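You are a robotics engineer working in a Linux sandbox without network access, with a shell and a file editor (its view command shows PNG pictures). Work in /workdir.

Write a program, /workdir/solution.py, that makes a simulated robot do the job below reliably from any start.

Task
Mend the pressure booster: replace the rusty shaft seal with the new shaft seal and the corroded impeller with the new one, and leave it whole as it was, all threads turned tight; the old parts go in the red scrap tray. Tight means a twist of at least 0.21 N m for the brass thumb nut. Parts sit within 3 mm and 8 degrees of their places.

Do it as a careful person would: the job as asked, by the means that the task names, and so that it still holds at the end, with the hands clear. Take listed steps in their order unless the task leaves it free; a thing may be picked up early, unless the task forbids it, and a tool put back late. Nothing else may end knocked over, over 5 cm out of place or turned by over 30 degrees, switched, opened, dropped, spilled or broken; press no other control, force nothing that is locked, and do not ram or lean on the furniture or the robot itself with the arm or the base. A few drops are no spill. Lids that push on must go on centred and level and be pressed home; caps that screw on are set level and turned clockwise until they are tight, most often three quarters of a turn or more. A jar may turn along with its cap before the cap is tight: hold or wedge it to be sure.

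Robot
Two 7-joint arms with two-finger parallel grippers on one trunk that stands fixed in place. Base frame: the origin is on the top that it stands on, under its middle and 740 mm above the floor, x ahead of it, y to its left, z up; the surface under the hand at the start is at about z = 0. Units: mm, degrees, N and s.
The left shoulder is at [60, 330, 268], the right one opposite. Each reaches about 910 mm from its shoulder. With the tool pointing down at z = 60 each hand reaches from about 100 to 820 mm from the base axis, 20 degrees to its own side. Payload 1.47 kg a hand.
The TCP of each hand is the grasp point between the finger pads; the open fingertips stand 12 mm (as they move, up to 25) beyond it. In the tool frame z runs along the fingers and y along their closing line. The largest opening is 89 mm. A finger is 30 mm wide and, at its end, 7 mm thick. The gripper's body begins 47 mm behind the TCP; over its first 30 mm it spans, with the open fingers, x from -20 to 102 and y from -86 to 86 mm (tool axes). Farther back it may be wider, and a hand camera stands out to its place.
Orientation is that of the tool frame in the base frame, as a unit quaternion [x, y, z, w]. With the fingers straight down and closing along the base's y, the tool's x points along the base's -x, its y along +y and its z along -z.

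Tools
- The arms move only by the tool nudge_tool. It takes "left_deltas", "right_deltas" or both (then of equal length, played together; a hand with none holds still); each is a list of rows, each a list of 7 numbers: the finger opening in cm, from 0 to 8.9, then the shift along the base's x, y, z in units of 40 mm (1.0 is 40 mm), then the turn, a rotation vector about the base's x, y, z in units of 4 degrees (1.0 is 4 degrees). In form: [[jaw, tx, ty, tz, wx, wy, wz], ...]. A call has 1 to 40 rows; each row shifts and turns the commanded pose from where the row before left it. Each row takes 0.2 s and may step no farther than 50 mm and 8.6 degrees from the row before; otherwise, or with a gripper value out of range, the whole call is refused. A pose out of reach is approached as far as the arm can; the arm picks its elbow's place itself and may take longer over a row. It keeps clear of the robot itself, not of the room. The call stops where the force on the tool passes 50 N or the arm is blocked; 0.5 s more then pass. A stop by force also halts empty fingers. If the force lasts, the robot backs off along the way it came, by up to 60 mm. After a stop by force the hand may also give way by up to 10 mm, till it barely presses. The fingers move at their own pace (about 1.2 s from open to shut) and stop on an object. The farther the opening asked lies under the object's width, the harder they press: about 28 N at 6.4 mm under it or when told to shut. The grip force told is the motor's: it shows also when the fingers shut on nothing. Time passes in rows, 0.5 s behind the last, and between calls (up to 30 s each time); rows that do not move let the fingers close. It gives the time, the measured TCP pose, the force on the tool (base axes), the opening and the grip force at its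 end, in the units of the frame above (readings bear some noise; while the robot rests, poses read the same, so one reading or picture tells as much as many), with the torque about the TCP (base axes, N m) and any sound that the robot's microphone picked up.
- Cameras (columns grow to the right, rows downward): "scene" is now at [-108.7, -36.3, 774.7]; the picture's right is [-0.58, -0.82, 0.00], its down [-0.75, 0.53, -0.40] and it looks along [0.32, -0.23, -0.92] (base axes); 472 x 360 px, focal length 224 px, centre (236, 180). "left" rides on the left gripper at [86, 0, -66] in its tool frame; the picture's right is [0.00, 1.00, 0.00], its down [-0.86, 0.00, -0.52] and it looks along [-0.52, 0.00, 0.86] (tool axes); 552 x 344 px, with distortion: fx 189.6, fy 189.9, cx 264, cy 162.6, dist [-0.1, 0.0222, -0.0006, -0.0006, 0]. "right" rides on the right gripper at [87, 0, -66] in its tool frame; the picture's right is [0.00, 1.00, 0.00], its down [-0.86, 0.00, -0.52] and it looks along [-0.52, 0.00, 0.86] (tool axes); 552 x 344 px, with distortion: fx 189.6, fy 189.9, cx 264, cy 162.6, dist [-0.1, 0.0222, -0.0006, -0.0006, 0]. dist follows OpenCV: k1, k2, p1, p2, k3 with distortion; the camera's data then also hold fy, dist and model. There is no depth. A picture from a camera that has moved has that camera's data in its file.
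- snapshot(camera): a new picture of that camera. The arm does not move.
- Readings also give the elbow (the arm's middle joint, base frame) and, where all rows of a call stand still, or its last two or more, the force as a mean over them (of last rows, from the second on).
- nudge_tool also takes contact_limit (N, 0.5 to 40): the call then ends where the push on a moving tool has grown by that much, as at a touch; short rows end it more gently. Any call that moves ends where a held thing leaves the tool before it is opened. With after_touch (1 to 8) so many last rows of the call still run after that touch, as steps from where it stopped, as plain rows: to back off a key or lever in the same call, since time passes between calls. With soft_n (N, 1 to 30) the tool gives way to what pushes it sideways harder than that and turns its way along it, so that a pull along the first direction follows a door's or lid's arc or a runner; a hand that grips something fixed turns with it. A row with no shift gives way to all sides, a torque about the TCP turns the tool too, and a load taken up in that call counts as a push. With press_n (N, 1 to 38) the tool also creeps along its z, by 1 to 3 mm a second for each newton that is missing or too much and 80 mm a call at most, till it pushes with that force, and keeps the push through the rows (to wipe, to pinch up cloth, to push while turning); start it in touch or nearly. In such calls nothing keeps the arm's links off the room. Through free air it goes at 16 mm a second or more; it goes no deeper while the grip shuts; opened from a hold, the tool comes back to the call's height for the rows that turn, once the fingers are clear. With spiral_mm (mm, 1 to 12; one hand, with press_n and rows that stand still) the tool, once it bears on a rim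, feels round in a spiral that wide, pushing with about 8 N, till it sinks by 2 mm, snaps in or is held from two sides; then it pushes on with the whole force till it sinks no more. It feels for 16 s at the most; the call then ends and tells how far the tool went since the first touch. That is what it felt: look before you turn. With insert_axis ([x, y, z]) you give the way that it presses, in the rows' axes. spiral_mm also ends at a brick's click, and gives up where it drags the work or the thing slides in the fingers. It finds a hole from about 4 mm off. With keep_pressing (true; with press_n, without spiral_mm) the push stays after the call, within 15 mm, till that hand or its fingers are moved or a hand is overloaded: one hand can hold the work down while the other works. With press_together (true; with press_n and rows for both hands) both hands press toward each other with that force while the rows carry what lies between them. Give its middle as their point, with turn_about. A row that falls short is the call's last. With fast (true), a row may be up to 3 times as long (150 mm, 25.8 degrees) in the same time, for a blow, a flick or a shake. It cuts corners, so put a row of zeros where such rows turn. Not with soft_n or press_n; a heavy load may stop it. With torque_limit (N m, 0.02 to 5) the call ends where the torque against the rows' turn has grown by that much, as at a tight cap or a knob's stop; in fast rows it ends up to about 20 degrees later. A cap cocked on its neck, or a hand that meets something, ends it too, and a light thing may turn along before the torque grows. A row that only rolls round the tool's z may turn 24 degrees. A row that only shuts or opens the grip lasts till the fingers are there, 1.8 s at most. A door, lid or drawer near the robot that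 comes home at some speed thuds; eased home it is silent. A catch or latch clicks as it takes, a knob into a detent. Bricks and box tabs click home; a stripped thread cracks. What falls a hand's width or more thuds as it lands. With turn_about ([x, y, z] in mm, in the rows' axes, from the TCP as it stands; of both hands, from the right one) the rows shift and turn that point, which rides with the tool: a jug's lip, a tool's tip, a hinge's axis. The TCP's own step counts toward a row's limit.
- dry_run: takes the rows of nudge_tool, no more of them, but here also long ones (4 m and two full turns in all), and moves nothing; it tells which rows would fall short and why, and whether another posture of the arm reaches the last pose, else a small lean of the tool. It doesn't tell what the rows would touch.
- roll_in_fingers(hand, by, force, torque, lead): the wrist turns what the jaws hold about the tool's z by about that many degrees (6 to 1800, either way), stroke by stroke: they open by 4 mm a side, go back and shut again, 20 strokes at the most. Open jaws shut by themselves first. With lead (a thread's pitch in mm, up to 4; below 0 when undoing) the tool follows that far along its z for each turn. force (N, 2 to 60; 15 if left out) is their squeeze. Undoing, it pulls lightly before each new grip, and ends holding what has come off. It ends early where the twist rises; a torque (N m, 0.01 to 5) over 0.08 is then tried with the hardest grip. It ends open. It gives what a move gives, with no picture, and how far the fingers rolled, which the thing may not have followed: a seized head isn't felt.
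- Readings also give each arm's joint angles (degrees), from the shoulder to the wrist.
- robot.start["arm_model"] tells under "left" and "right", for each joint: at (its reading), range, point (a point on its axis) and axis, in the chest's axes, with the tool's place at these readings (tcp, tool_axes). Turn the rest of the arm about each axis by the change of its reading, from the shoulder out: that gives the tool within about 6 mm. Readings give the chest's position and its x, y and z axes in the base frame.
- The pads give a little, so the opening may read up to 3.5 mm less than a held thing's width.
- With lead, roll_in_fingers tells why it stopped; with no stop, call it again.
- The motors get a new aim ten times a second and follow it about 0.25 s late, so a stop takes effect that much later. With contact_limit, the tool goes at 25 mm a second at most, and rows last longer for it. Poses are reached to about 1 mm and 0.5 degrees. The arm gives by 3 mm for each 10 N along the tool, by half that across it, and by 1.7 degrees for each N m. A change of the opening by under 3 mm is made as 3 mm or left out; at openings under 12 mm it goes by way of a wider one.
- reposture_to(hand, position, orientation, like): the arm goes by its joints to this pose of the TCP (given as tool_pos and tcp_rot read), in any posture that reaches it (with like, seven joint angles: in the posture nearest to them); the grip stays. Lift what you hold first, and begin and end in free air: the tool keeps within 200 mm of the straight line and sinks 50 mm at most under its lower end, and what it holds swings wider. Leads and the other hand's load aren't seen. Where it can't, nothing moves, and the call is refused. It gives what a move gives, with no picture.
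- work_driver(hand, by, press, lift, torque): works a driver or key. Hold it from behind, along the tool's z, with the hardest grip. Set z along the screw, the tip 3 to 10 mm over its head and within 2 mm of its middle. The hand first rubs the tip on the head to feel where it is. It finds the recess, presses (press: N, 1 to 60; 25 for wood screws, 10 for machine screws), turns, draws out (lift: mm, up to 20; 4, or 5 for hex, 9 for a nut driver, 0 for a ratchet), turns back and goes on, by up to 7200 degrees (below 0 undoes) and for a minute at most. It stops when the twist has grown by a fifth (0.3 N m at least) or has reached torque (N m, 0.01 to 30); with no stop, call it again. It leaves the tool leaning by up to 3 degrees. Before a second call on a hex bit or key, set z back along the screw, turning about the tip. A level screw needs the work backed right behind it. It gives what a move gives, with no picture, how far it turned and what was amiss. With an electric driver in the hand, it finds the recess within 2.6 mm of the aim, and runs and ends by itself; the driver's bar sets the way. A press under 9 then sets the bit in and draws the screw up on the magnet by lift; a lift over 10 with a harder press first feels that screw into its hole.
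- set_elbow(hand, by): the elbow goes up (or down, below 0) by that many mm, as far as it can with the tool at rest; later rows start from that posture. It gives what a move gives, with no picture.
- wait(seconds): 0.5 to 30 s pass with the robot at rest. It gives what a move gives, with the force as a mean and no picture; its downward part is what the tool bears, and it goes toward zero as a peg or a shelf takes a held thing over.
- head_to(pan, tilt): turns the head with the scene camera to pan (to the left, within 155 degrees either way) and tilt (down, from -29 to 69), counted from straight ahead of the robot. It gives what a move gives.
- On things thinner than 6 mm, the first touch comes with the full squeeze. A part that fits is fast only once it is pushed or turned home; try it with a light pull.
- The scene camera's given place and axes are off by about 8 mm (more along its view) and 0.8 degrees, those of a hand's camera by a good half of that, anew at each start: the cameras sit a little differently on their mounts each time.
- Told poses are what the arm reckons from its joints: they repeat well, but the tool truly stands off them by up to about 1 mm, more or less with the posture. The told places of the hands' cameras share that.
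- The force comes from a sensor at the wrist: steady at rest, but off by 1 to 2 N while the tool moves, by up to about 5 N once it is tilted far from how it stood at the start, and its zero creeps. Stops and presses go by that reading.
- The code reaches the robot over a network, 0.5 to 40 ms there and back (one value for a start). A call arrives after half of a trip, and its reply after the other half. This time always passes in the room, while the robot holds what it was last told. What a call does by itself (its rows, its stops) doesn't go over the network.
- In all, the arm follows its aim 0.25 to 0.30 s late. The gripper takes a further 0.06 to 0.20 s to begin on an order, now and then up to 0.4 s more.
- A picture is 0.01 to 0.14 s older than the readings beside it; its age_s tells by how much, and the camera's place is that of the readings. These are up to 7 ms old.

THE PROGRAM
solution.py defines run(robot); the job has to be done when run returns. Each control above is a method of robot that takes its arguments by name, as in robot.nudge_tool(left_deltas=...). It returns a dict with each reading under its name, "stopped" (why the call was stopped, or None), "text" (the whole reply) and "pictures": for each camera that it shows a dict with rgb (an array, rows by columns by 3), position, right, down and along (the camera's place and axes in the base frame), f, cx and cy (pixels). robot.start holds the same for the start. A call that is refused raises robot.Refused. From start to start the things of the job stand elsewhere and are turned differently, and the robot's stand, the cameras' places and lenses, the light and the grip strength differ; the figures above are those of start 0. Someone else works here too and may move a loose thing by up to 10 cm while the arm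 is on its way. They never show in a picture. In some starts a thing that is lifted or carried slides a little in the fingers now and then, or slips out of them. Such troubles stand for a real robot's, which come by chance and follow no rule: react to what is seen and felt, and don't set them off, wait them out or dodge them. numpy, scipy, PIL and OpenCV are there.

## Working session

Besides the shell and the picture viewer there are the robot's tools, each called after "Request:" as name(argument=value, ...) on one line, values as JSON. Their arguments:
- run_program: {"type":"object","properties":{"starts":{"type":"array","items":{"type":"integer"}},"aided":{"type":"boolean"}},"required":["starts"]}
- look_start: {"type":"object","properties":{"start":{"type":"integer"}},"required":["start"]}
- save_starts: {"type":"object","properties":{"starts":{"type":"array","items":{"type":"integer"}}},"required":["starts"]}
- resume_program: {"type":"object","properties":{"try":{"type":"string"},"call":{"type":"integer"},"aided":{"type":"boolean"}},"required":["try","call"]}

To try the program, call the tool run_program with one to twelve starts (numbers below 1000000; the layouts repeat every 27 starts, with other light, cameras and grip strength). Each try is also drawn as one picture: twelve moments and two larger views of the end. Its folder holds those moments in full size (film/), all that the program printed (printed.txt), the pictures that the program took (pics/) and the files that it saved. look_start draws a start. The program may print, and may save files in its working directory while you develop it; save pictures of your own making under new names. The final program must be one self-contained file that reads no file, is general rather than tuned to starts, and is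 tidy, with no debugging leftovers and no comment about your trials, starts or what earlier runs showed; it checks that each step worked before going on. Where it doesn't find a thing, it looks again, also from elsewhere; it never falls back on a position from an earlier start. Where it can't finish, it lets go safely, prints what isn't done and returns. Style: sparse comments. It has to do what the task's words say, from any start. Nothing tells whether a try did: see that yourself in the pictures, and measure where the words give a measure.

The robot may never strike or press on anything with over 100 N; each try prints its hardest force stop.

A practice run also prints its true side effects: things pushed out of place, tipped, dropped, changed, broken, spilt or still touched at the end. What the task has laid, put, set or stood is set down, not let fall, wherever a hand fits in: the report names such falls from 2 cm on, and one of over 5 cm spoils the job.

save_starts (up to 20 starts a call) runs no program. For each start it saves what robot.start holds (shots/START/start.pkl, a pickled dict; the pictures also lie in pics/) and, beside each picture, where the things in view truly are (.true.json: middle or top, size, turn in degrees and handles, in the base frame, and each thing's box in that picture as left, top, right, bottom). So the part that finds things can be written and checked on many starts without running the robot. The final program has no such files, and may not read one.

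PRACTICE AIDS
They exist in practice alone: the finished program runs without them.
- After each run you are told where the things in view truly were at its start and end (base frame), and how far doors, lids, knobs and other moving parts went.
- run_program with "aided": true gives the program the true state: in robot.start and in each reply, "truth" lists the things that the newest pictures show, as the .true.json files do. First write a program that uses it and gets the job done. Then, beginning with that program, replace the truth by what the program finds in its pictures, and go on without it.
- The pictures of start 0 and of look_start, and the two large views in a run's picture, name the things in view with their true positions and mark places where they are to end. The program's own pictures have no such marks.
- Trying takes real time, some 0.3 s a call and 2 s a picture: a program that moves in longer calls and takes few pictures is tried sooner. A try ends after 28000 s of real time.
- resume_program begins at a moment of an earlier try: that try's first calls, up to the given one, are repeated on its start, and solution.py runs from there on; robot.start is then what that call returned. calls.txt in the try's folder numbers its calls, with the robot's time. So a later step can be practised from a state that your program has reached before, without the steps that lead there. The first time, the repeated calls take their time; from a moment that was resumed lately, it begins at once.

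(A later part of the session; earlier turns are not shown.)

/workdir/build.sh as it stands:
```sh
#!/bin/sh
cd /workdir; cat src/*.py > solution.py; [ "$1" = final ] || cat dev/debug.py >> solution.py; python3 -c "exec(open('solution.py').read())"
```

```bash
cd /workdir && cat src/g_job.py dev/debug.py
```

```text
# ---- The job ----

# width: across the grip; tips: height of the fingertips over the underside; facets: degrees between grips
Kind = namedtuple('Kind', 'radius height width tips facets')
NUTS, SEALS = Kind(14, 15, 27, 2, 10), Kind(14, 22, 27, 5, 10)
IMPELLERS, CASINGS = Kind(36, 20, 20, 10, 90), Kind(75, 80, 40, 57, 10)
TURNS = np.arange(0, 360, 10)
LEANS = (0, 10, 18, 25, 32, -10, -20, -30, -40, -50)
PITCH, THREAD_TURNS, TIGHT = 1.25, 6, 0.21
LOOKOUTS = ([(170, -130, 0), (230, -130, -170), (310, 100, 0), (300, 400, 20), (200, 540, 20), (30, 560, 100)],
            [(120, -250, -90), (330, -100, -60), (130, 0, -10), (-20, 130, -150), (260, 280, -30), (-130, 420, 170)])


class Part:
    def __init__(self, name, kind, shapes, pose=None):
        self.name, self.kind, self.shapes, self.pose = name, kind, shapes, pose
        self.hold = None  # the hand's heading relative to the part, and its lean

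    def grasp(self, pose, turn, lean):
        return reaching(pose[:3] + self.kind.tips * UP, pose[3] + turn, lean)

    def lift(self, pose):
        """How far it has to go straight up from a pose to be free."""
        return STUD_TOP + 15 - pose[2] if pose[2] > 100 else 30 * (pose[2] > 2)


class Job:
    def __init__(self, robot):
        self.robot, self.arm, self.parts = robot, None, []

    # Looking round

    def head_views(self):
        yield View(self.robot.start['pictures']['scene'])
        for pan in (0, 90, -90):
            self.robot.head_to(pan=pan, tilt=69)
            yield View(self.robot.snapshot(camera='scene')['pictures']['scene'])

    def look_round(self, lookouts):
        side, views = SIDE[self.arm.hand], []
        self.arm.rise()
        for x, y, heading in lookouts:
            pose = Pose(np.array([[x, y * side, TRAVEL_Z]]), np.array([heading * side]), np.zeros(1))
            if self.room.clearance(pose, 40, [])[0] > 10 and self.arm.swing_to(Pose(*(v[0] for v in pose))):
                views.append(self.arm.look())
        return views

    def find_pump(self):
        pump = next((p for p in map(sight_pump, self.head_views()) if p is not None), None)
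        if pump is None:
            raise Failed('the pump was not found')
        near, far = sorted(SIDE, key=lambda hand: length(foot(hand) - pump[:2]))
        Arm(self.robot, far).park()
        self.arm, views = self.arm or Arm(self.robot, near), []
        self.arm.move(40)
        outward = bearing(pump[:2] - foot(near))
        for turns in ((-135, -45, 45, 135), (100, 0, -100)):
            for turn in turns:
                aside, z = (0, TRAVEL_Z) if abs(turn) > 90 else (-20, 265)
                if self.arm.swing_to(Pose(at_height(pump[:2] + aside * direction(outward + turn), z), outward + turn, 0)):
                    views.append(self.arm.look())
            fit = calibrate(views, pump)
            if fit:
                self.arm.mount, self.pump = fit
                self.room = Room(near, self.pump)
                return views
        raise Failed("the pump's nuts were not made out")

    def survey(self):
        views = self.find_pump()
        self.new_seal = Part('new seal', SEALS, SEAL)
        self.new_impeller = Part('new impeller', IMPELLERS, impeller_shapes('brass'))
        for lookouts in LOOKOUTS:
            views += self.look_round(lookouts)
            self.tray = best(search(views, TRAY, self.pump, 560, 12), 1.3)
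            self.new_impeller.pose = best(search(views, self.new_impeller.shapes, self.pump, 500, 5, 2), 1.1)
            self.new_seal.pose = best(search(views, SEAL, self.pump, 500, 2.5, 2), 1.45)
            if all(pose is not None for pose in (self.tray, self.new_impeller.pose, self.new_seal.pose)):
                break
        else:
            raise Failed('the scrap tray and the new parts were not all found')
        leaflet = best(search(views, LEAFLET, self.pump, 500, 8), 1.1)
        if leaflet is None:
            leaflet = best(search(list(self.head_views()), LEAFLET, self.pump, 500, 8), 1.0)
        if leaflet is not None:
            sheet = on_leaflet(block((-64, -86, 0), (241, 338, 0)))
            self.room.fixed.append(placed(np.vstack([sheet, block((-32, -86, 0), (165, 338, 0))]), leaflet))
        self.studs = [np.r_[stud, 0] for stud in placed(at_height(STUDS, NUT_SEAT), self.pump)]
        self.nuts = [Part('nut', NUTS, NUT, stud) for stud in self.studs]
        self.casing = Part('casing', CASINGS, CASING, self.seat(CASING_SEAT))
        self.old_impeller = Part('corroded impeller', IMPELLERS, impeller_shapes('green'), self.seat(IMPELLER_SEAT))
        self.old_seal = Part('rusty seal', SEALS, RUSTY_SEAL, self.seat(SEAL_SEAT))
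        self.parts = [self.new_seal, self.new_impeller, self.casing, self.old_impeller, self.old_seal, *self.nuts]
        self.map_bench(views)

    def map_bench(self, views):
        self.cells = self.pump[:3] + grid(np.arange(-500, 500, 5), np.arange(-650, 650, 5), [3])[:, :, 0]
        share, seen = bareness(views, self.cells)
        self.bare = share >= 0.5
        blobs = ndimage.label((share < 0.3) & (seen > 1))[0]
        known = blobs[self.distance(self.room.fixed + self.loose()) < 15]
        clutter = self.cells[(blobs > 0) & ~np.isin(blobs, known)]
        self.room.fixed += [at_height(clutter, z) for z in (15, 42)]

    def seat(self, z):
        return self.pump + [0, 0, z, 0]

    def loose(self, but=None):
        drums = [drum(p.pose[:2], p.kind.radius, p.pose[2], p.pose[2] + p.kind.height)
                 for p in self.parts if p is not but and p.pose[2] < 100]
        return drums + [placed(oblong(85, 60, 28, 24)[:, 0], self.tray)]

    def distance(self, clouds):
        points = np.vstack(clouds)
        tree = cKDTree(np.unique(points[points[:, 2] < 300, :2].round(), axis=0))
        return np.minimum(tree.query(self.cells[..., :2], distance_upper_bound=200)[0], 200)

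    def free_spots(self, part):
        """Places on the bare bench for a part, the handiest first."""
        xy, others = self.cells[..., :2], self.loose(part)
        if part is not self.casing and self.casing.pose[2] > 100:
            others += [drum(spot[:2], CASINGS.radius, 0, CASINGS.height) for spot in self.free_spots(self.casing)[:1]]
        room = np.minimum(5 * ndimage.distance_transform_edt(self.bare), self.distance(self.room.fixed + others))
        room, reach = room - part.kind.radius, length(xy - foot(self.arm.hand))
        merit = np.minimum(room, 55) - length(xy - self.pump[:2]) / 15
        merit[(room < 12) | (reach < 215) | (reach > 700) | (self.room.inside(SET_DOWN_ZONE, xy) < 0)] = -np.inf
        found = []
        while len(found) < 4 and np.isfinite(merit.max()):
            found.append(np.r_[xy.reshape(-1, 2)[merit.argmax()], 0, 0])
            merit[length(xy - found[-1][:2]) < 50] = -np.inf
        return found

    def tray_spots(self, part):
        x, y = (38, 13) if part.kind is IMPELLERS else (48, 23)
        spots = [np.r_[p, 0] for p in placed(grid([-x, x], [0, -y, y], [4]).reshape(-1, 3), self.tray)]
        others = [p for p in self.parts if p is not part and p.pose[2] < 100]
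        return [s for s in spots if all(length((s - p.pose)[:2]) > p.kind.radius + 38 for p in others)]

    def see(self, part, views, centre, reach):
        """Updates the part's pose from these views; tells whether it was there."""
        found = search(views, part.shapes, centre, reach, 2.5, min(len(views), 2), tries=5)
        others = [p.pose[:3] for p in self.parts if p is not part and p.kind is part.kind]
        pose = best([f for f in found if all(length(f[1][:3] - p) > 20 for p in others)], 1.2)
        if pose is not None:
            part.pose = refined(views[0], part.shapes[-1], pose) if len(views) == 1 else pose
        return pose is not None

    def seek(self, part):
        views = []
        for lookouts in LOOKOUTS:
            views += self.look_round(lookouts)
            if self.see(part, views, self.pump, 600):
                return
        raise Failed(f'the {part.name} was not found')

    # Handling

    def costs(self, part, pose, turns, leans):
        holds = grid(turns, leans)
        grasps = part.grasp(pose, *holds.reshape(-1, 2).T)
        cost = self.room.awkwardness(grasps, part.kind.width + 12, self.loose(part), part.lift(pose))
        return cost.reshape(holds.shape[:2])

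    def approach(self, part, goals, period, leans):
        """Hovers over the part in a hold that also suits one of the goals, where it may be turned by `period`."""
        there = np.min([self.costs(part, goal, TURNS, leans) for goal in goals], 0)
        there = np.min([np.roll(there, k, 0) for k in range(0, 36, period // 10)], 0)
        cost = self.costs(part, part.pose, TURNS, leans) + there
        cost[TURNS % part.kind.facets > 0] = np.inf
        for _ in range(6):
            if np.isinf(cost.min()):
                break
            i, j = np.unravel_index(cost.argmin(), cost.shape)
            part.hold = TURNS[i], leans[j]
            if self.arm.hover(part.grasp(part.pose, *part.hold), part.lift(part.pose)):
                return True
            cost[np.abs(wrap(TURNS - TURNS[i])) <= 10, j] = np.inf
        return False

    def pick(self, part, goals, period=10, leans=LEANS):
        """Takes hold of the part; tells whether there is a hold that suits the goals."""
        arm = self.arm
        for _ in range(5):
            arm.rise()
            arm.move(part.kind.width + 12)
            if not goals or not self.approach(part, goals, period, leans):
                return False
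            planned = part.grasp(part.pose, *part.hold)
            arm.move(planned.raised(part.lift(part.pose)).backed_to(planned.point[2] + max(55, part.lift(part.pose))))
            if not self.see(part, [arm.look()], part.pose, 130):
                self.seek(part)
                continue
            turn = part.kind.facets * round((planned.heading - part.pose[3]) / part.kind.facets)
            grasp = part.grasp(part.pose, turn, planned.lean)
            if length(grasp.point - planned.point) > 8 or abs(wrap(grasp.heading - planned.heading)) > 12:
                continue
            part.hold = turn, planned.lean
            arm.settle(grasp.backed_to(part.pose[2] + part.kind.height + 15))
            if arm.move(grasp, step=4, contact_limit=5) and arm.pose.point[2] > grasp.point[2] + 3:
                raise Failed(f'the fingers met something at the {part.name}')
            self.grip(part)
            arm.look()
            arm.move(grasp.raised(part.lift(part.pose) or 8), step=4)
            arm.rise()
            return True
        raise Failed(f'the {part.name} was not where it had been seen')

    def grip(self, part):
        self.arm.move(0, 0)
        if abs(self.arm['finger_gap'] - part.kind.width) > 4:
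            raise Failed(f'the fingers did not get the {part.name}')
        self.arm.held = part

    def fetch(self, part, goals, period=10, leans=LEANS):
        """Like pick, by way of a free spot where no hold suits both places."""
        if not self.pick(part, goals, period, leans):
            self.put_aside(part)
            if not self.pick(part, goals, period, leans):
                raise Failed(f'there is no room for the hand with the {part.name}')

    def put_aside(self, part):
        spots = self.free_spots(part)
        if not self.pick(part, spots):
            raise Failed(f'there is no room for the hand at the {part.name}')
        self.set_down(part, spots)

    def carry(self, part, goals, period=10):
        """Hovers over the handiest goal; gives the part's pose and the hand's pose there."""
        turn, lean = part.hold
        turns = np.arange(0, 360, period)
        options = [(cost + 2 * rank, goal + [0, 0, 0, by]) for rank, goal in enumerate(goals)
                   for by, cost in zip(turns, self.costs(part, goal, turn + turns, [lean])[:, 0]) if np.isfinite(cost)]
        for _, pose in sorted(options, key=lambda option: option[0])[:8]:
            if self.arm.hover(part.grasp(pose, turn, lean), part.lift(pose)):
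                return pose, part.grasp(pose, turn, lean)
        raise Failed(f'there is no room to put the {part.name}')

    def slide(self, part):
        """How far the held part's underside has moved (x, y, z) and turned since it was gripped."""
        view, hand, shape = self.arm.look(), self.arm.pose, part.shapes[-1]
        nominal = np.r_[hand.point - part.grasp(np.zeros(4), *part.hold).point, hand.heading - part.hold[0]]
        shifts = grid(np.arange(-8, 9), [0], np.arange(-20, 5)).reshape(-1, 3)
        poses = nominal + np.c_[placed(shifts, np.r_[0, 0, 0, hand.heading]), np.zeros(len(shifts))]
        pose = poses[likeness([view], shape, poses).argmax()]
        return pose + snap_to_edges(view, lambda c: placed(shape.edges, pose + c), [3, 3, 3, 3]) - nominal

    def release(self, part, pose):
        self.arm.held, part.pose = None, pose
        self.arm.move(part.kind.width + 12)

    def set_down(self, part, spots):
        arm = self.arm
        pose, grasp = self.carry(part, spots)
        sunk = max(0, -self.slide(part)[2])
        arm.move(grasp.raised(max(part.lift(pose), sunk + 15)))
        if not arm.touch(grasp.raised(-5)) or arm.pose.point[2] > grasp.point[2] + sunk + 9:
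            raise Failed(f'the {part.name} did not come down on its place')
        self.release(part, pose)
        arm.rise(part.lift(pose))

    def insert(self, part, grasp, depth, force):
        """Lowers the held part over its shaft or studs, whose tips are `depth` over where it is to rest."""
        arm = self.arm
        arm.move(grasp.raised(depth + 30))
        slide = self.slide(part)
        grasp = Pose(grasp.point - slide[:3], grasp.heading - slide[3] * (part.shapes[-1].period > 0), grasp.lean)
        arm.settle(grasp.raised(depth + 8), step=10)
        for _ in range(3):
            arm.touch(Pose(at_height(arm.pose.point, grasp.point[2] - 4), grasp.heading, grasp.lean))
            if arm.pose.point[2] < grasp.point[2] + 2:
                return
            arm.press(force, spiral_mm=4)
            if arm.pose.point[2] < grasp.point[2] + depth / 2:
                return
            arm.move(grasp.raised(depth + 8), step=5)
        raise Failed(f'the {part.name} did not go on')

    def press_home(self, part, force):
        """Presses on the part's top with the fingertips and makes sure that it is as low as it belongs."""
        arm, top = self.arm, part.pose[:3] + part.kind.height * UP
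        over = reaching(top, arm.pose.heading, 0)
        arm.move(arm.pose.raised(top[2] + 22 - arm.pose.point[2]))
        arm.move(over.raised(14), 14)
        arm.touch(over.raised(-4))
        if arm.pose.point[2] > over.point[2] + 0.7:
            arm.move(*[arm.opening] * 12, press_n=force)
        proud = arm.pose.point[2] - over.point[2]
        arm.move(over.raised(20), step=10)
        if abs(proud) > 2.5:
            raise Failed(f'the {part.name} sits {proud:.0f} mm too high')

    def fit(self, part, seat, tip, force):
        period = part.shapes[-1].period or 10
        self.fetch(part, [seat], period, (0, 10))
        pose, grasp = self.carry(part, [seat], period)
        self.insert(part, grasp, tip - seat[2], force)
        self.release(part, pose)
        self.press_home(part, 1.5 * force)

    def scrap(self, part):
        self.fetch(part, self.tray_spots(part))
        if part is self.old_impeller and part.pose[2] == IMPELLER_SEAT:
            self.shaft_turn = part.pose[3]
        self.set_down(part, self.tray_spots(part))

    # Threads

    def strokes(self, nut, stud):
        """Ways to turn a nut, the best first: the hand's pose in mid stroke and the stroke's angle."""
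        headings = bearing(stud[:2] - foot(self.arm.hand)) + np.arange(-135, 136, 5)
        pipe = drum(self.pump[:2], 8, 170, CASING_SEAT + CASINGS.height)
        ways = []
        for lean in LEANS[:4]:
            room = self.room.clearance(nut.grasp(stud, headings, np.full(len(headings), lean)), 36, [pipe], 25)
            for part in ndimage.find_objects(ndimage.label(room > 7)[0]):
                ways.append((nut.grasp(stud, headings[part].mean(), lean), np.ptp(headings[part])))
        ways = sorted((way for way in ways if way[1] >= 45), key=lambda way: 3 * way[0].lean - way[1])
        if not ways:
            raise Failed('there is no room to turn a nut')
        return ways

    def reach_stud(self, ways):
        """Hovers over a stud and gives the widest stroke there that the arm can make."""
        for middle, angle in ways:
            if self.arm.hover(middle, 30):
                ends = []
                for sign in (-1, 1):
                    turns = sign * np.arange(angle / 2, 0, -5)
                    ends.append(next((t for t in turns if self.arm.can_go(middle.raised(30), middle, *arc(middle, 0, t + 5 * sign))), 0))
                if np.ptp(ends) >= 45:
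                    return middle._replace(heading=middle.heading + np.mean(ends)), np.ptp(ends)
        raise Failed('there is no room to turn a nut')

    def stroke(self, middle, angle, **limits):
        """Grips, turns by `angle` along the thread, lets go and turns back."""
        way = arc(middle, -angle / 2, angle / 2)
        return self.arm.move(way[0], 18, *way[1:], 18, 36, *way[-2::-1], turn=24, fast=bool(middle.lean), **limits)

    def swivel(self, middle, to):
        self.arm.move(*arc(middle, wrap(self.arm.pose.heading - middle.heading), to), turn=24, fast=True)

    def unscrew(self, nut, stud):
        arm = self.arm
        arm.move(36)
        middle, angle = self.reach_stud(self.strokes(nut, stud))
        arm.settle(middle.raised(25))
        arm.move(middle, step=8)
        done = 0
        for needed in 360 * THREAD_TURNS + np.array([90, 450, 1200, 2400]):
            self.swivel(middle, -angle / 2)
            while done < needed:
                self.stroke(middle, angle)
                done += angle
                middle = middle.raised(PITCH * angle / 360 * (done < 360 * THREAD_TURNS))
            self.swivel(middle, 0)
            self.grip(nut)
            if not arm.touch(middle.raised(14), 6):
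                nut.hold = middle.heading, middle.lean
                arm.rise(16)
                return self.set_down(nut, self.free_spots(nut))
            self.release(nut, stud)
        raise Failed('a nut does not come off')

    def tighten(self, middle, angle):
        """Turns in small steps with the hardest grip; tells whether the nut held against enough twist."""
        arm, twists = self.arm, []
        arm.move(36)
        self.swivel(middle, min(angle / 2, 30))
        arm.move(0, 0)
        start = arm.pose
        for _ in range(int(min(angle, 60) / 3)):
            arm.move(start._replace(heading=arm.pose.heading - 3, point=arm.pose.point), 0, 0)
            twists.append(arm['torque'][2])
            if np.sum(np.array(twists) > 1.4 * TIGHT) >= 2:
                break
        arm.move(36)
        return np.sum(np.array(twists) > 1.1 * TIGHT) >= 2

    def screw_on(self, nut, stud):
        arm, ways = self.arm, self.strokes(nut, stud)[:1]
        run = PITCH * THREAD_TURNS
        self.fetch(nut, [stud], leans=(ways[0][0].lean,))
        middle, angle = self.reach_stud(ways)
        self.insert(nut, middle.raised(run), STUD_TOP - NUT_SEAT - run, 5)
        self.release(nut, stud)
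        arm.move(36)
        done = 0
        while done < 360 * (THREAD_TURNS + 3):
            here = middle.raised(max(0, run - PITCH * (done + angle / 2) / 360))
            if abs(wrap(arm.pose.heading - here.heading - angle / 2)) > 3:
                self.swivel(here, angle / 2)
            done += angle
            met = self.stroke(here, -angle, torque_limit=0.25)
            if (met or done > 360 * THREAD_TURNS + 45) and self.tighten(here, angle):
                arm.look()
                return arm.rise(25)
        raise Failed('a nut does not get tight')

    # The whole

    def let_go(self):
        """Sets down whatever is held and lifts the hand clear."""
        arm = self.arm
        if arm.held:
            arm.rise(30)
            self.set_down(arm.held, self.free_spots(arm.held))
        else:
            arm.move(max(arm.opening, arm['finger_gap'] + 8, 32))
            arm.rise(20)

    def steps(self):
        yield 'looking round', self.survey
        for nut, stud in zip(self.nuts, self.studs):
            yield 'taking the nuts off', lambda: self.unscrew(nut, stud)
        yield 'taking the casing off', lambda: self.put_aside(self.casing)
        yield 'scrapping the corroded impeller', lambda: self.scrap(self.old_impeller)
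        yield 'scrapping the rusty seal', lambda: self.scrap(self.old_seal)
        yield 'fitting the new seal', lambda: self.fit(self.new_seal, self.seat(SEAL_SEAT), SHAFT_TOP, 25)
        seat = np.r_[self.seat(IMPELLER_SEAT)[:3], self.shaft_turn]
        yield 'fitting the new impeller', lambda: self.fit(self.new_impeller, seat, SHAFT_TOP, 10)
        yield 'putting the casing back', lambda: self.fit(self.casing, self.seat(CASING_SEAT), STUD_TOP, 8)
        for nut, stud in zip(self.nuts, self.studs):
            yield 'screwing the nuts on', lambda: self.screw_on(nut, stud)
        yield 'clearing the hand away', self.arm.park


def best(found, least):
    return found[0][1] if found and found[0][0] > least else None


def arc(middle, start, end):
    """Poses from one turn to another about a stud, along its thread."""
    turns = np.linspace(start, end, int(abs(end - start) / (15 if middle.lean else 23)) + 2)
    return [Pose(middle.point + PITCH * turn / 360 * UP, middle.heading + turn, middle.lean) for turn in turns]


def run(robot):
    job = Job(robot)
    for name, step in job.steps():
        for attempt in range(4):
            try:
                step()
                break
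            except Failed as trouble:
                print(f'While {name}: {trouble}.')
                job.let_go()
        else:
            print(f'Not done: {name} and all that follows it.')
            return
    print('The pressure booster is mended.')


# ======== dev only ========
import json as _json, sys as _sys, time as _time, traceback as _tb
def _log(*a):
    with open('log.txt','a') as f: f.write(' '.join(str(np.round(x,1).tolist()) if isinstance(x,(np.ndarray,np.floating,float)) else str(x) for x in a)+'\n')
_print=print
def print(*a): _print(*a); _log('PRINT',*a)
class _Spy:
    def __init__(s,r): s._r=r; s.start=r.start; s.Refused=r.Refused; s.n=0; s.T=set(); s.job=None
    def __getattr__(s,name):
        f=getattr(s._r,name)
        def call(**kw):
            fr=_sys._getframe(1); st=[]; part=None
            while fr and fr.f_code.co_name!='run':
                if not fr.f_code.co_name.startswith(('<','_')): st.append(fr.f_code.co_name)
                for k in ('part','nut'):
                    if isinstance(fr.f_locals.get(k),Part) and part is None: part=fr.f_locals[k]
                fr=fr.f_back
            where='.'.join(st[::-1]); s.n+=1
            try: r=f(**kw)
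            except s.Refused as e: _log(s.n,where,name,'REFUSED',e); raise
            h=kw.get('hand') or ('left' if 'left_deltas' in kw else 'right' if 'right_deltas' in kw else None)
            extra=[l[:230] for l in r['text'].split('\n') if not l.startswith(('t:','left_','right_','chest','head','left joints allow','right joints allow','stops so'))]
            if name=='dry_run':
                if 'would fall short' in r['text']: _log(s.n,where,'DRY',extra)
            elif h: _log(s.n,where,r['t'],r[h+'_tool_pos'],'F',r[h+'_force'],'Tz',r[h+'_torque'][2].__format__('.2f'),'gap',r[h+'_finger_gap'],'q7',round(r[h+'_joint angles'][6]),*extra)
            if name=='snapshot':
                arm=s.job.arm if s.job else None
                _log(s.n,where,'SNAP')
                with open('snaps.jsonl','a') as fo: fo.write(_json.dumps(dict(n=s.n,where=where,cam=kw['camera'],part=part and part.name,pose=part and part.pose,hold=part and part.hold,hand=arm and list(arm.pose),mount=arm and arm.mount,truth=[{k:v for k,v in t.items() if k!='box'} for t in r.get('truth',[])]),default=lambda x:np.asarray(x).tolist())+'\n')
            if name!='dry_run':
                now={' '.join(str(t.get(k)) for k in ('name','centre','yaw','tilt')).replace('.0','') for t in r.get('truth',[]) if 'centre' in t}
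                for l in sorted(now-s.T): _log('        #',l)
                s.T|=now
            return r
        return call
def _trace(obj,name,show):
    f=getattr(obj,name) if obj else globals()[name]
    def _g(*a,**k):
        r=f(*a,**k); _log('    >',name,*show(r,*a)); return r
    setattr(obj,name,_g) if obj else globals().__setitem__(name,_g)
_trace(None,'search',lambda r,v,sh,c,reach,*a:[len(v),reach]+[x for s,p in r[:3] for x in ('%.2f'%s,p)])
_trace(None,'calibrate',lambda r,*a:list(r) if r else [None])
_trace(Job,'see',lambda r,j,p,*a:[p.name,r,p.pose])
_trace(Job,'slide',lambda r,j,p,*a:[p.name,r])
_trace(Job,'approach',lambda r,j,p,*a:[p.name,r,p.hold])
_trace(Job,'free_spots',lambda r,j,p,*a:[p.name,*[x[:2] for x in r]])
_trace(Job,'reach_stud',lambda r,*a:[*r[0],r[1]])
_run=run
def run(robot):
    spy=_Spy(robot); init=Job.__init__
    def _i(j,r): init(j,r); spy.job=j
    Job.__init__=_i; t=_time.time()
    try: _run(spy)
    except Exception: _log(_tb.format_exc()); raise
    _log('real',_time.time()-t,'cpu',_time.process_time())
```

```bash
cd /workdir && ./build.sh && wc solution.py
```

```text
 1046  5844 50119 solution.py
```

Request:
run_program(starts=[54,61,56,57], aided=true)

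```text
start 54: the program ran to its end; ended at 429 s after 164 calls; force stops 0; side effects: none; picture: runs/023_start54/film.png
truly, at the start (base frame, mm): new shaft seal middle [71.0, 56.0, 11.0], turned 44.0 degrees; new impeller middle [201.0, 73.0, 10.0], turned 143.0 degrees; booster casing middle [147.0, -120.0, 152.0], turned -90.0 degrees; brass thumb nut middle [210.0, -120.0, 172.0], turned -90.0 degrees; brass thumb nut middle [120.0, -65.0, 172.0], turned -90.0 degrees; brass thumb nut middle [120.0, -175.0, 172.0], turned -90.0 degrees; pump scrap top [160.0, -513.0, 4.0], turned -91.0 degrees; booster leaflet middle [438.0, 147.0, 133.0], turned -81.0 degrees; blue nozzle strip middle [478.0, -200.0, 8.0], turned -92.0 degrees
truly, at the end (base frame, mm): new shaft seal middle [71.0, 56.0, 11.0], turned 44.0 degrees; new impeller middle [201.0, 73.0, 10.0], turned 143.0 degrees; booster casing middle [147.0, -120.0, 152.0], turned -90.0 degrees; brass thumb nut middle [288.0, 5.0, 8.0], turned 167.0 degrees; brass thumb nut middle [113.0, 144.0, 8.0], turned -171.0 degrees; brass thumb nut middle [184.0, 190.0, 8.0], turned -169.0 degrees; pump scrap top [160.0, -513.0, 4.0], turned -91.0 degrees; red scrap tray middle [160.0, -513.0, 14.0], turned -91.0 degrees
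While taking the casing off: there is no room for the hand at the casing.
While taking the casing off: there is no room for the hand at the casing.
While taking the casing off: there is no room for the hand at the casing.
While taking the casing off: there is no room for the hand at the casing.
Not done: taking the casing off and all that follows it.

start 61: the program ran to its end; ended at 1159 s after 517 calls; force stops 0; side effects: none; picture: runs/023_start61/film.png
truly, at the start (base frame, mm): new shaft seal middle [219.0, -92.0, 11.0], turned -173.0 degrees; new impeller middle [108.0, 12.0, 10.0], turned -1.0 degrees; booster casing middle [97.0, -170.0, 152.0], turned -90.0 degrees; brass thumb nut middle [160.0, -170.0, 172.0], turned -90.0 degrees; brass thumb nut middle [70.0, -115.0, 172.0], turned -90.0 degrees; brass thumb nut middle [70.0, -225.0, 172.0], turned -90.0 degrees; pump scrap top [50.0, -569.0, 4.0], turned -104.0 degrees; booster leaflet middle [377.0, 84.0, 133.0], turned -92.0 degrees; blue float middle [328.0, -390.0, 21.0], turned -79.0 degrees; blue nozzle strip middle [428.0, -250.0, 8.0], turned -92.0 degrees; grey nozzle strip middle [328.0, -670.0, 8.0], turned -76.0 degrees
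truly, at the end (base frame, mm): new shaft seal middle [98.0, -170.0, 128.0], turned -96.0 degrees; booster casing middle [97.0, -170.0, 152.0], turned -90.0 degrees; brass thumb nut middle [160.0, -170.0, 172.0], turned 160.0 degrees; brass thumb nut middle [70.0, -115.0, 172.0], turned 138.0 degrees; brass thumb nut middle [70.0, -225.0, 172.0], turned 95.0 degrees; rusty shaft seal middle [-5.0, -561.0, 15.0], turned 126.0 degrees; corroded impeller middle [80.0, -585.0, 14.0], turned 140.0 degrees; pump scrap top [50.0, -569.0, 4.0], turned -104.0 degrees
While fitting the new seal: the arm was stopped: stopped in row 2 (right hand): the held thing left the tool; the commanded pose is now the measured one.
The pressure booster is mended.

start 56: the program ran to its end; ended at 1007 s after 438 calls; force stops 0; side effects: none; picture: runs/023_start56/film.png
truly, at the start (base frame, mm): new shaft seal middle [271.0, 332.0, 11.0], turned -15.0 degrees; new impeller middle [152.0, 24.0, 10.0], turned 147.0 degrees; booster casing middle [147.0, 180.0, 152.0], turned -90.0 degrees; brass thumb nut middle [210.0, 180.0, 172.0], turned -90.0 degrees; brass thumb nut middle [120.0, 235.0, 172.0], turned -90.0 degrees; brass thumb nut middle [120.0, 125.0, 172.0], turned -90.0 degrees; pump scrap top [200.0, -203.0, 4.0], turned -101.0 degrees; blue float middle [378.0, -40.0, 21.0], turned -79.0 degrees; blue nozzle strip middle [478.0, 100.0, 8.0], turned -92.0 degrees; booster leaflet middle [455.0, 421.0, 133.0], turned -91.0 degrees
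truly, at the end (base frame, mm): booster casing middle [147.0, 180.0, 152.0], turned -91.0 degrees; brass thumb nut middle [210.0, 180.0, 172.0], turned 148.0 degrees; brass thumb nut middle [120.0, 235.0, 172.0], turned 55.0 degrees; brass thumb nut middle [120.0, 125.0, 172.0], turned 159.0 degrees; rusty shaft seal middle [141.0, -190.0, 15.0], turned -45.0 degrees; corroded impeller middle [224.0, -209.0, 14.0], turned -30.0 degrees; pump scrap top [200.0, -203.0, 4.0], turned -101.0 degrees; booster leaflet middle [455.0, 421.0, 133.0], turned -91.0 degrees
While fitting the new impeller: the fingers did not get the new impeller.
The pressure booster is mended.

start 57: the program did not end by itself; ended at 34 s after 22 calls; force stops 0; side effects: none; picture: runs/023_start57/film.png
truly, at the start (base frame, mm): new shaft seal middle [259.0, -124.0, 11.0], turned -175.0 degrees; new impeller middle [103.0, -147.0, 10.0], turned 134.0 degrees; booster casing middle [103.0, 170.0, 152.0], turned 90.0 degrees; brass thumb nut middle [40.0, 170.0, 172.0], turned 90.0 degrees; brass thumb nut middle [130.0, 115.0, 172.0], turned 90.0 degrees; brass thumb nut middle [130.0, 225.0, 172.0], turned 90.0 degrees; pump scrap top [11.0, 494.0, 4.0], turned 88.0 degrees
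truly, at the end (base frame, mm): new shaft seal middle [259.0, -124.0, 11.0], turned -175.0 degrees; new impeller middle [103.0, -147.0, 10.0], turned 134.0 degrees; booster casing middle [103.0, 170.0, 152.0], turned 90.0 degrees; brass thumb nut middle [40.0, 170.0, 172.0], turned 90.0 degrees; brass thumb nut middle [130.0, 115.0, 172.0], turned 90.0 degrees; pump scrap top [11.0, 494.0, 4.0], turned 88.0 degrees; red scrap tray middle [11.0, 494.0, 14.0], turned 88.0 degrees; grey nozzle strip middle [-128.0, 670.0, 8.0], turned 104.0 degrees; blue float middle [-128.0, 390.0, 21.0], turned 101.0 degrees
```

```bash
cd /workdir; ls runs/023_start54 runs/023_start57; tail -n 30 runs/023_start57/log.txt | cut -c1-260; echo; tail -n 22 runs/023_start54/log.txt | cut -c1-220
```

```text
runs/023_start54:
calls.txt
film
film.png
log.txt
pics
printed.txt
snaps.jsonl
solution.py

runs/023_start57:
calls.txt
film
film.png
log.txt
pics
printed.txt
snaps.jsonl
solution.py
9 survey.find_pump.swing_to 18.3 [88.1, 173.7, 369.1] F [-0.2, 0.1, -0.1] Tz 0.00 gap 40.0 q7 131
10 survey.find_pump.look SNAP
    > search 1 12 1.85 [134.0, 222.7, 164.0, 1.0]
    > search 1 12 1.87 [44.1, 167.7, 164.0, -1.0]
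    > search 1 12 1.81 [134.3, 113.0, 164.0, 1.0]
    > search 1 12 1.75 [131.0, 229.7, 164.0, 1.0]
    > search 1 12 1.90 [44.1, 175.2, 164.0, 1.0]
    > search 1 12 1.88 [132.8, 120.5, 164.0, 0.0]
    > search 1 12 1.85 [124.0, 227.7, 164.0, 1.0]
    > search 1 12 1.83 [36.6, 173.2, 164.0, -1.0]
    > search 1 12 1.91 [125.3, 118.5, 164.0, 1.0]
    > search 1 12 1.93 [127.0, 221.2, 164.0, 0.0]
    > search 1 12 1.86 [37.6, 166.2, 164.0, -1.0]
    > search 1 12 1.80 [126.3, 112.0, 164.0, -1.0]
    > calibrate [-1.8, -5.0, -6.6, -0.4, 0.4, 0.3] [102.2, 170.5, 0.0, 180.0]
11 survey.look_round.swing_to 21.0 [170.0, -130.2, 368.7] F [0.0, -0.1, 0.1] Tz 0.00 gap 40.0 q7 77
12 survey.look_round.look SNAP
13 survey.look_round.swing_to 25.3 [230.0, -130.2, 369.0] F [-0.4, 0.0, -0.1] Tz 0.00 gap 40.0 q7 -100
14 survey.look_round.look SNAP
15 survey.look_round.swing_to 28.9 [309.3, 100.3, 369.0] F [-0.2, -0.4, -0.1] Tz 0.00 gap 40.0 q7 41
16 survey.look_round.look SNAP
17 survey.look_round.swing_to 30.9 [299.5, 400.4, 369.0] F [0.3, -0.1, -0.1] Tz -0.01 gap 40.0 q7 4
18 survey.look_round.look SNAP
19 survey.look_round.swing_to 32.6 [200.1, 540.5, 368.7] F [0.0, -0.2, -0.4] Tz -0.01 gap 40.0 q7 -35
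20 survey.look_round.look SNAP
21 survey.look_round.swing_to 34.3 [29.7, 559.8, 369.0] F [0.1, 0.0, -0.4] Tz 0.01 gap 40.0 q7 4
        # grey nozzle strip [-128, 670, 8] 104 0
22 survey.look_round.look SNAP
    > search 10 560 1.97 [10.2, 498.5, 0.0, 178.0] 1.51 [-1.8, 495.5, 0.0, 176.0] 1.02 [-25.8, 471.5, 0.0, 83.0]
    > search 10 500 1.53 [104.7, -145.8, 0.0, 131.0] 0.63 [112.2, 310.5, 0.0, 75.0] 0.55 [-37.8, 123.0, 0.0, 149.0]

    > see casing True [112.9, -103.5, 0.0, 11.0]
157 put_aside.pick.move 416.5 [30.0, -560.3, 369.5] F [0.5, 0.4, -0.1] Tz 0.00 gap 52.0 q7 4
    > approach casing False (np.int64(150), 0)
PRINT While taking the casing off: there is no room for the hand at the casing.
158 let_go.move 418.8 [30.0, -560.3, 369.5] F [0.5, 0.5, -0.2] Tz 0.00 gap 60.0 q7 4
    > free_spots casing [353.5, -184.7] [323.5, -229.7] [278.5, -284.7] [438.5, -464.7]
159 put_aside.pick.move 420.1 [29.9, -560.3, 369.4] F [0.3, 0.3, -0.1] Tz 0.00 gap 52.0 q7 4
    > approach casing False (np.int64(150), 0)
PRINT While taking the casing off: there is no room for the hand at the casing.
160 let_go.move 422.4 [29.9, -560.3, 369.5] F [0.5, 0.4, 0.0] Tz 0.00 gap 60.0 q7 4
    > free_spots casing [353.5, -184.7] [323.5, -229.7] [278.5, -284.7] [438.5, -464.7]
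161 put_aside.pick.move 423.4 [29.9, -560.3, 369.4] F [0.6, 0.4, -0.2] Tz 0.00 gap 52.0 q7 4
    > approach casing False (np.int64(150), 0)
PRINT While taking the casing off: there is no room for the hand at the casing.
162 let_go.move 425.8 [29.9, -560.3, 369.4] F [0.3, 0.4, -0.1] Tz 0.00 gap 60.0 q7 4
    > free_spots casing [353.5, -184.7] [323.5, -229.7] [278.5, -284.7] [438.5, -464.7]
163 put_aside.pick.move 426.8 [29.9, -560.3, 369.3] F [0.4, 0.4, -0.2] Tz 0.00 gap 52.0 q7 4
    > approach casing False (np.int64(150), 0)
PRINT While taking the casing off: there is no room for the hand at the casing.
164 let_go.move 429.3 [29.9, -560.3, 369.3] F [0.5, 0.4, -0.3] Tz 0.00 gap 60.0 q7 4
PRINT Not done: taking the casing off and all that follows it.
real 351.3 cpu 45.4
```

View /workdir/runs/023_start61/film.png

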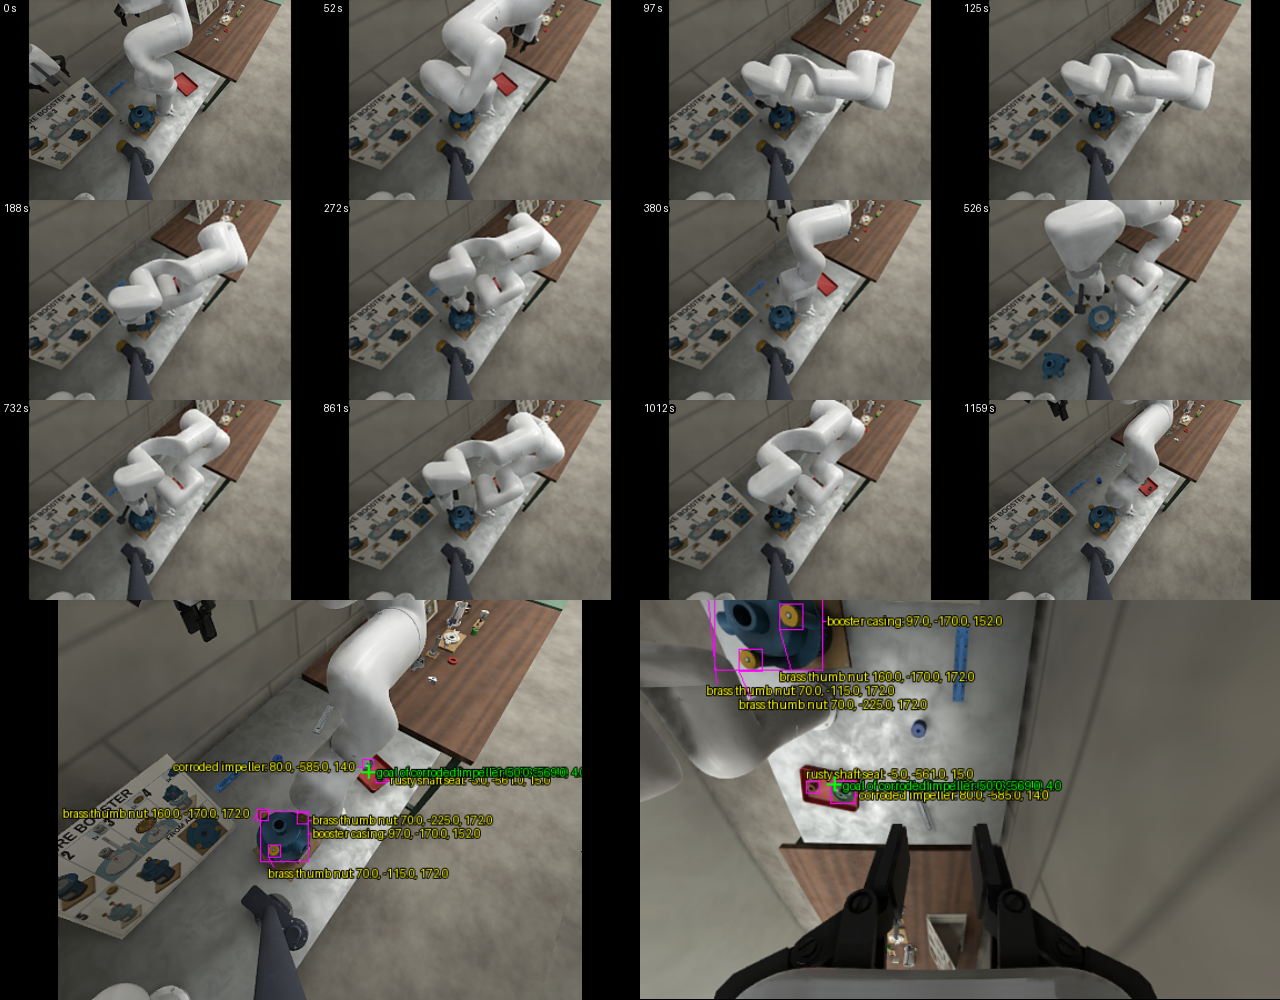

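```bash
cd /workdir && cat runs/023_start57/printed.txt; tail -n 3 runs/023_start57/calls.txt | cut -c1-300; grep -n "casing" runs/023_start54/log.txt | head -n 12 | cut -c1-200; grep -n -B6 -A3 -m1 "see casing" runs/023_start54/log.txt | cut -c1-250
```

```text
20 32.6 s snapshot
21 34.3 s reposture_to
22 34.3 s snapshot
2:        # booster casing [147, -120, 152] -90 0
81:    > free_spots casing [353.5, -184.7] [208.5, 225.3] [323.5, -229.7] [278.5, -284.7]
125:    > free_spots casing [353.5, -184.7] [208.5, 225.3] [323.5, -229.7] [278.5, -284.7]
170:    > free_spots casing [353.5, -184.7] [208.5, 225.3] [323.5, -229.7] [278.5, -284.7]
182:    > free_spots casing [353.5, -184.7] [323.5, -229.7] [278.5, -284.7] [438.5, -464.7]
185:    > approach casing True (np.int64(60), 0)
189:    > see casing False [148.5, -119.7, 112.0, -0.3]
204:    > see casing False [148.5, -119.7, 112.0, -0.3]
217:    > see casing True [65.4, -69.1, 0.0, 163.0]
220:    > approach casing True (np.int64(150), 0)
224:    > see casing False [65.4, -69.1, 0.0, 163.0]
239:    > see casing True [112.9, -103.5, 0.0, 11.0]
183-110 put_aside.pick.move 334.2 [184.1, 188.6, 368.4] F [0.4, 0.3, -0.2] Tz 0.01 gap 52.0 q7 -1
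184-111 put_aside.pick.approach.hover.swing_to 337.4 [148.0, -119.8, 369.1] F [0.3, 0.3, -0.2] Tz 0.01 gap 52.0 q7 8
185-    > approach casing True (np.int64(60), 0)
186-113 put_aside.pick.move 338.8 [149.1, -119.4, 276.0] F [0.3, 0.4, -0.2] Tz 0.01 gap 52.0 q7 8
187-114 put_aside.pick.look SNAP
188-    > search 1 130 0.93 [166.0, -96.6, 112.0, 267.0] 0.80 [194.8, -89.7, 112.0, 215.0] 0.78 [161.0, -74.1, 112.0, 248.0]
189:    > see casing False [148.5, -119.7, 112.0, -0.3]
190-115 put_aside.pick.seek.look_round.rise.move 341.2 [148.7, -120.4, 368.9] F [0.2, 0.3, -0.2] Tz 0.00 gap 52.0 q7 7
191-116 put_aside.pick.seek.look_round.swing_to 343.3 [169.5, 130.5, 368.5] F [-0.1, -0.1, -0.4] Tz -0.01 gap 52.0 q7 76
192-117 put_aside.pick.seek.look_round.look SNAP
```

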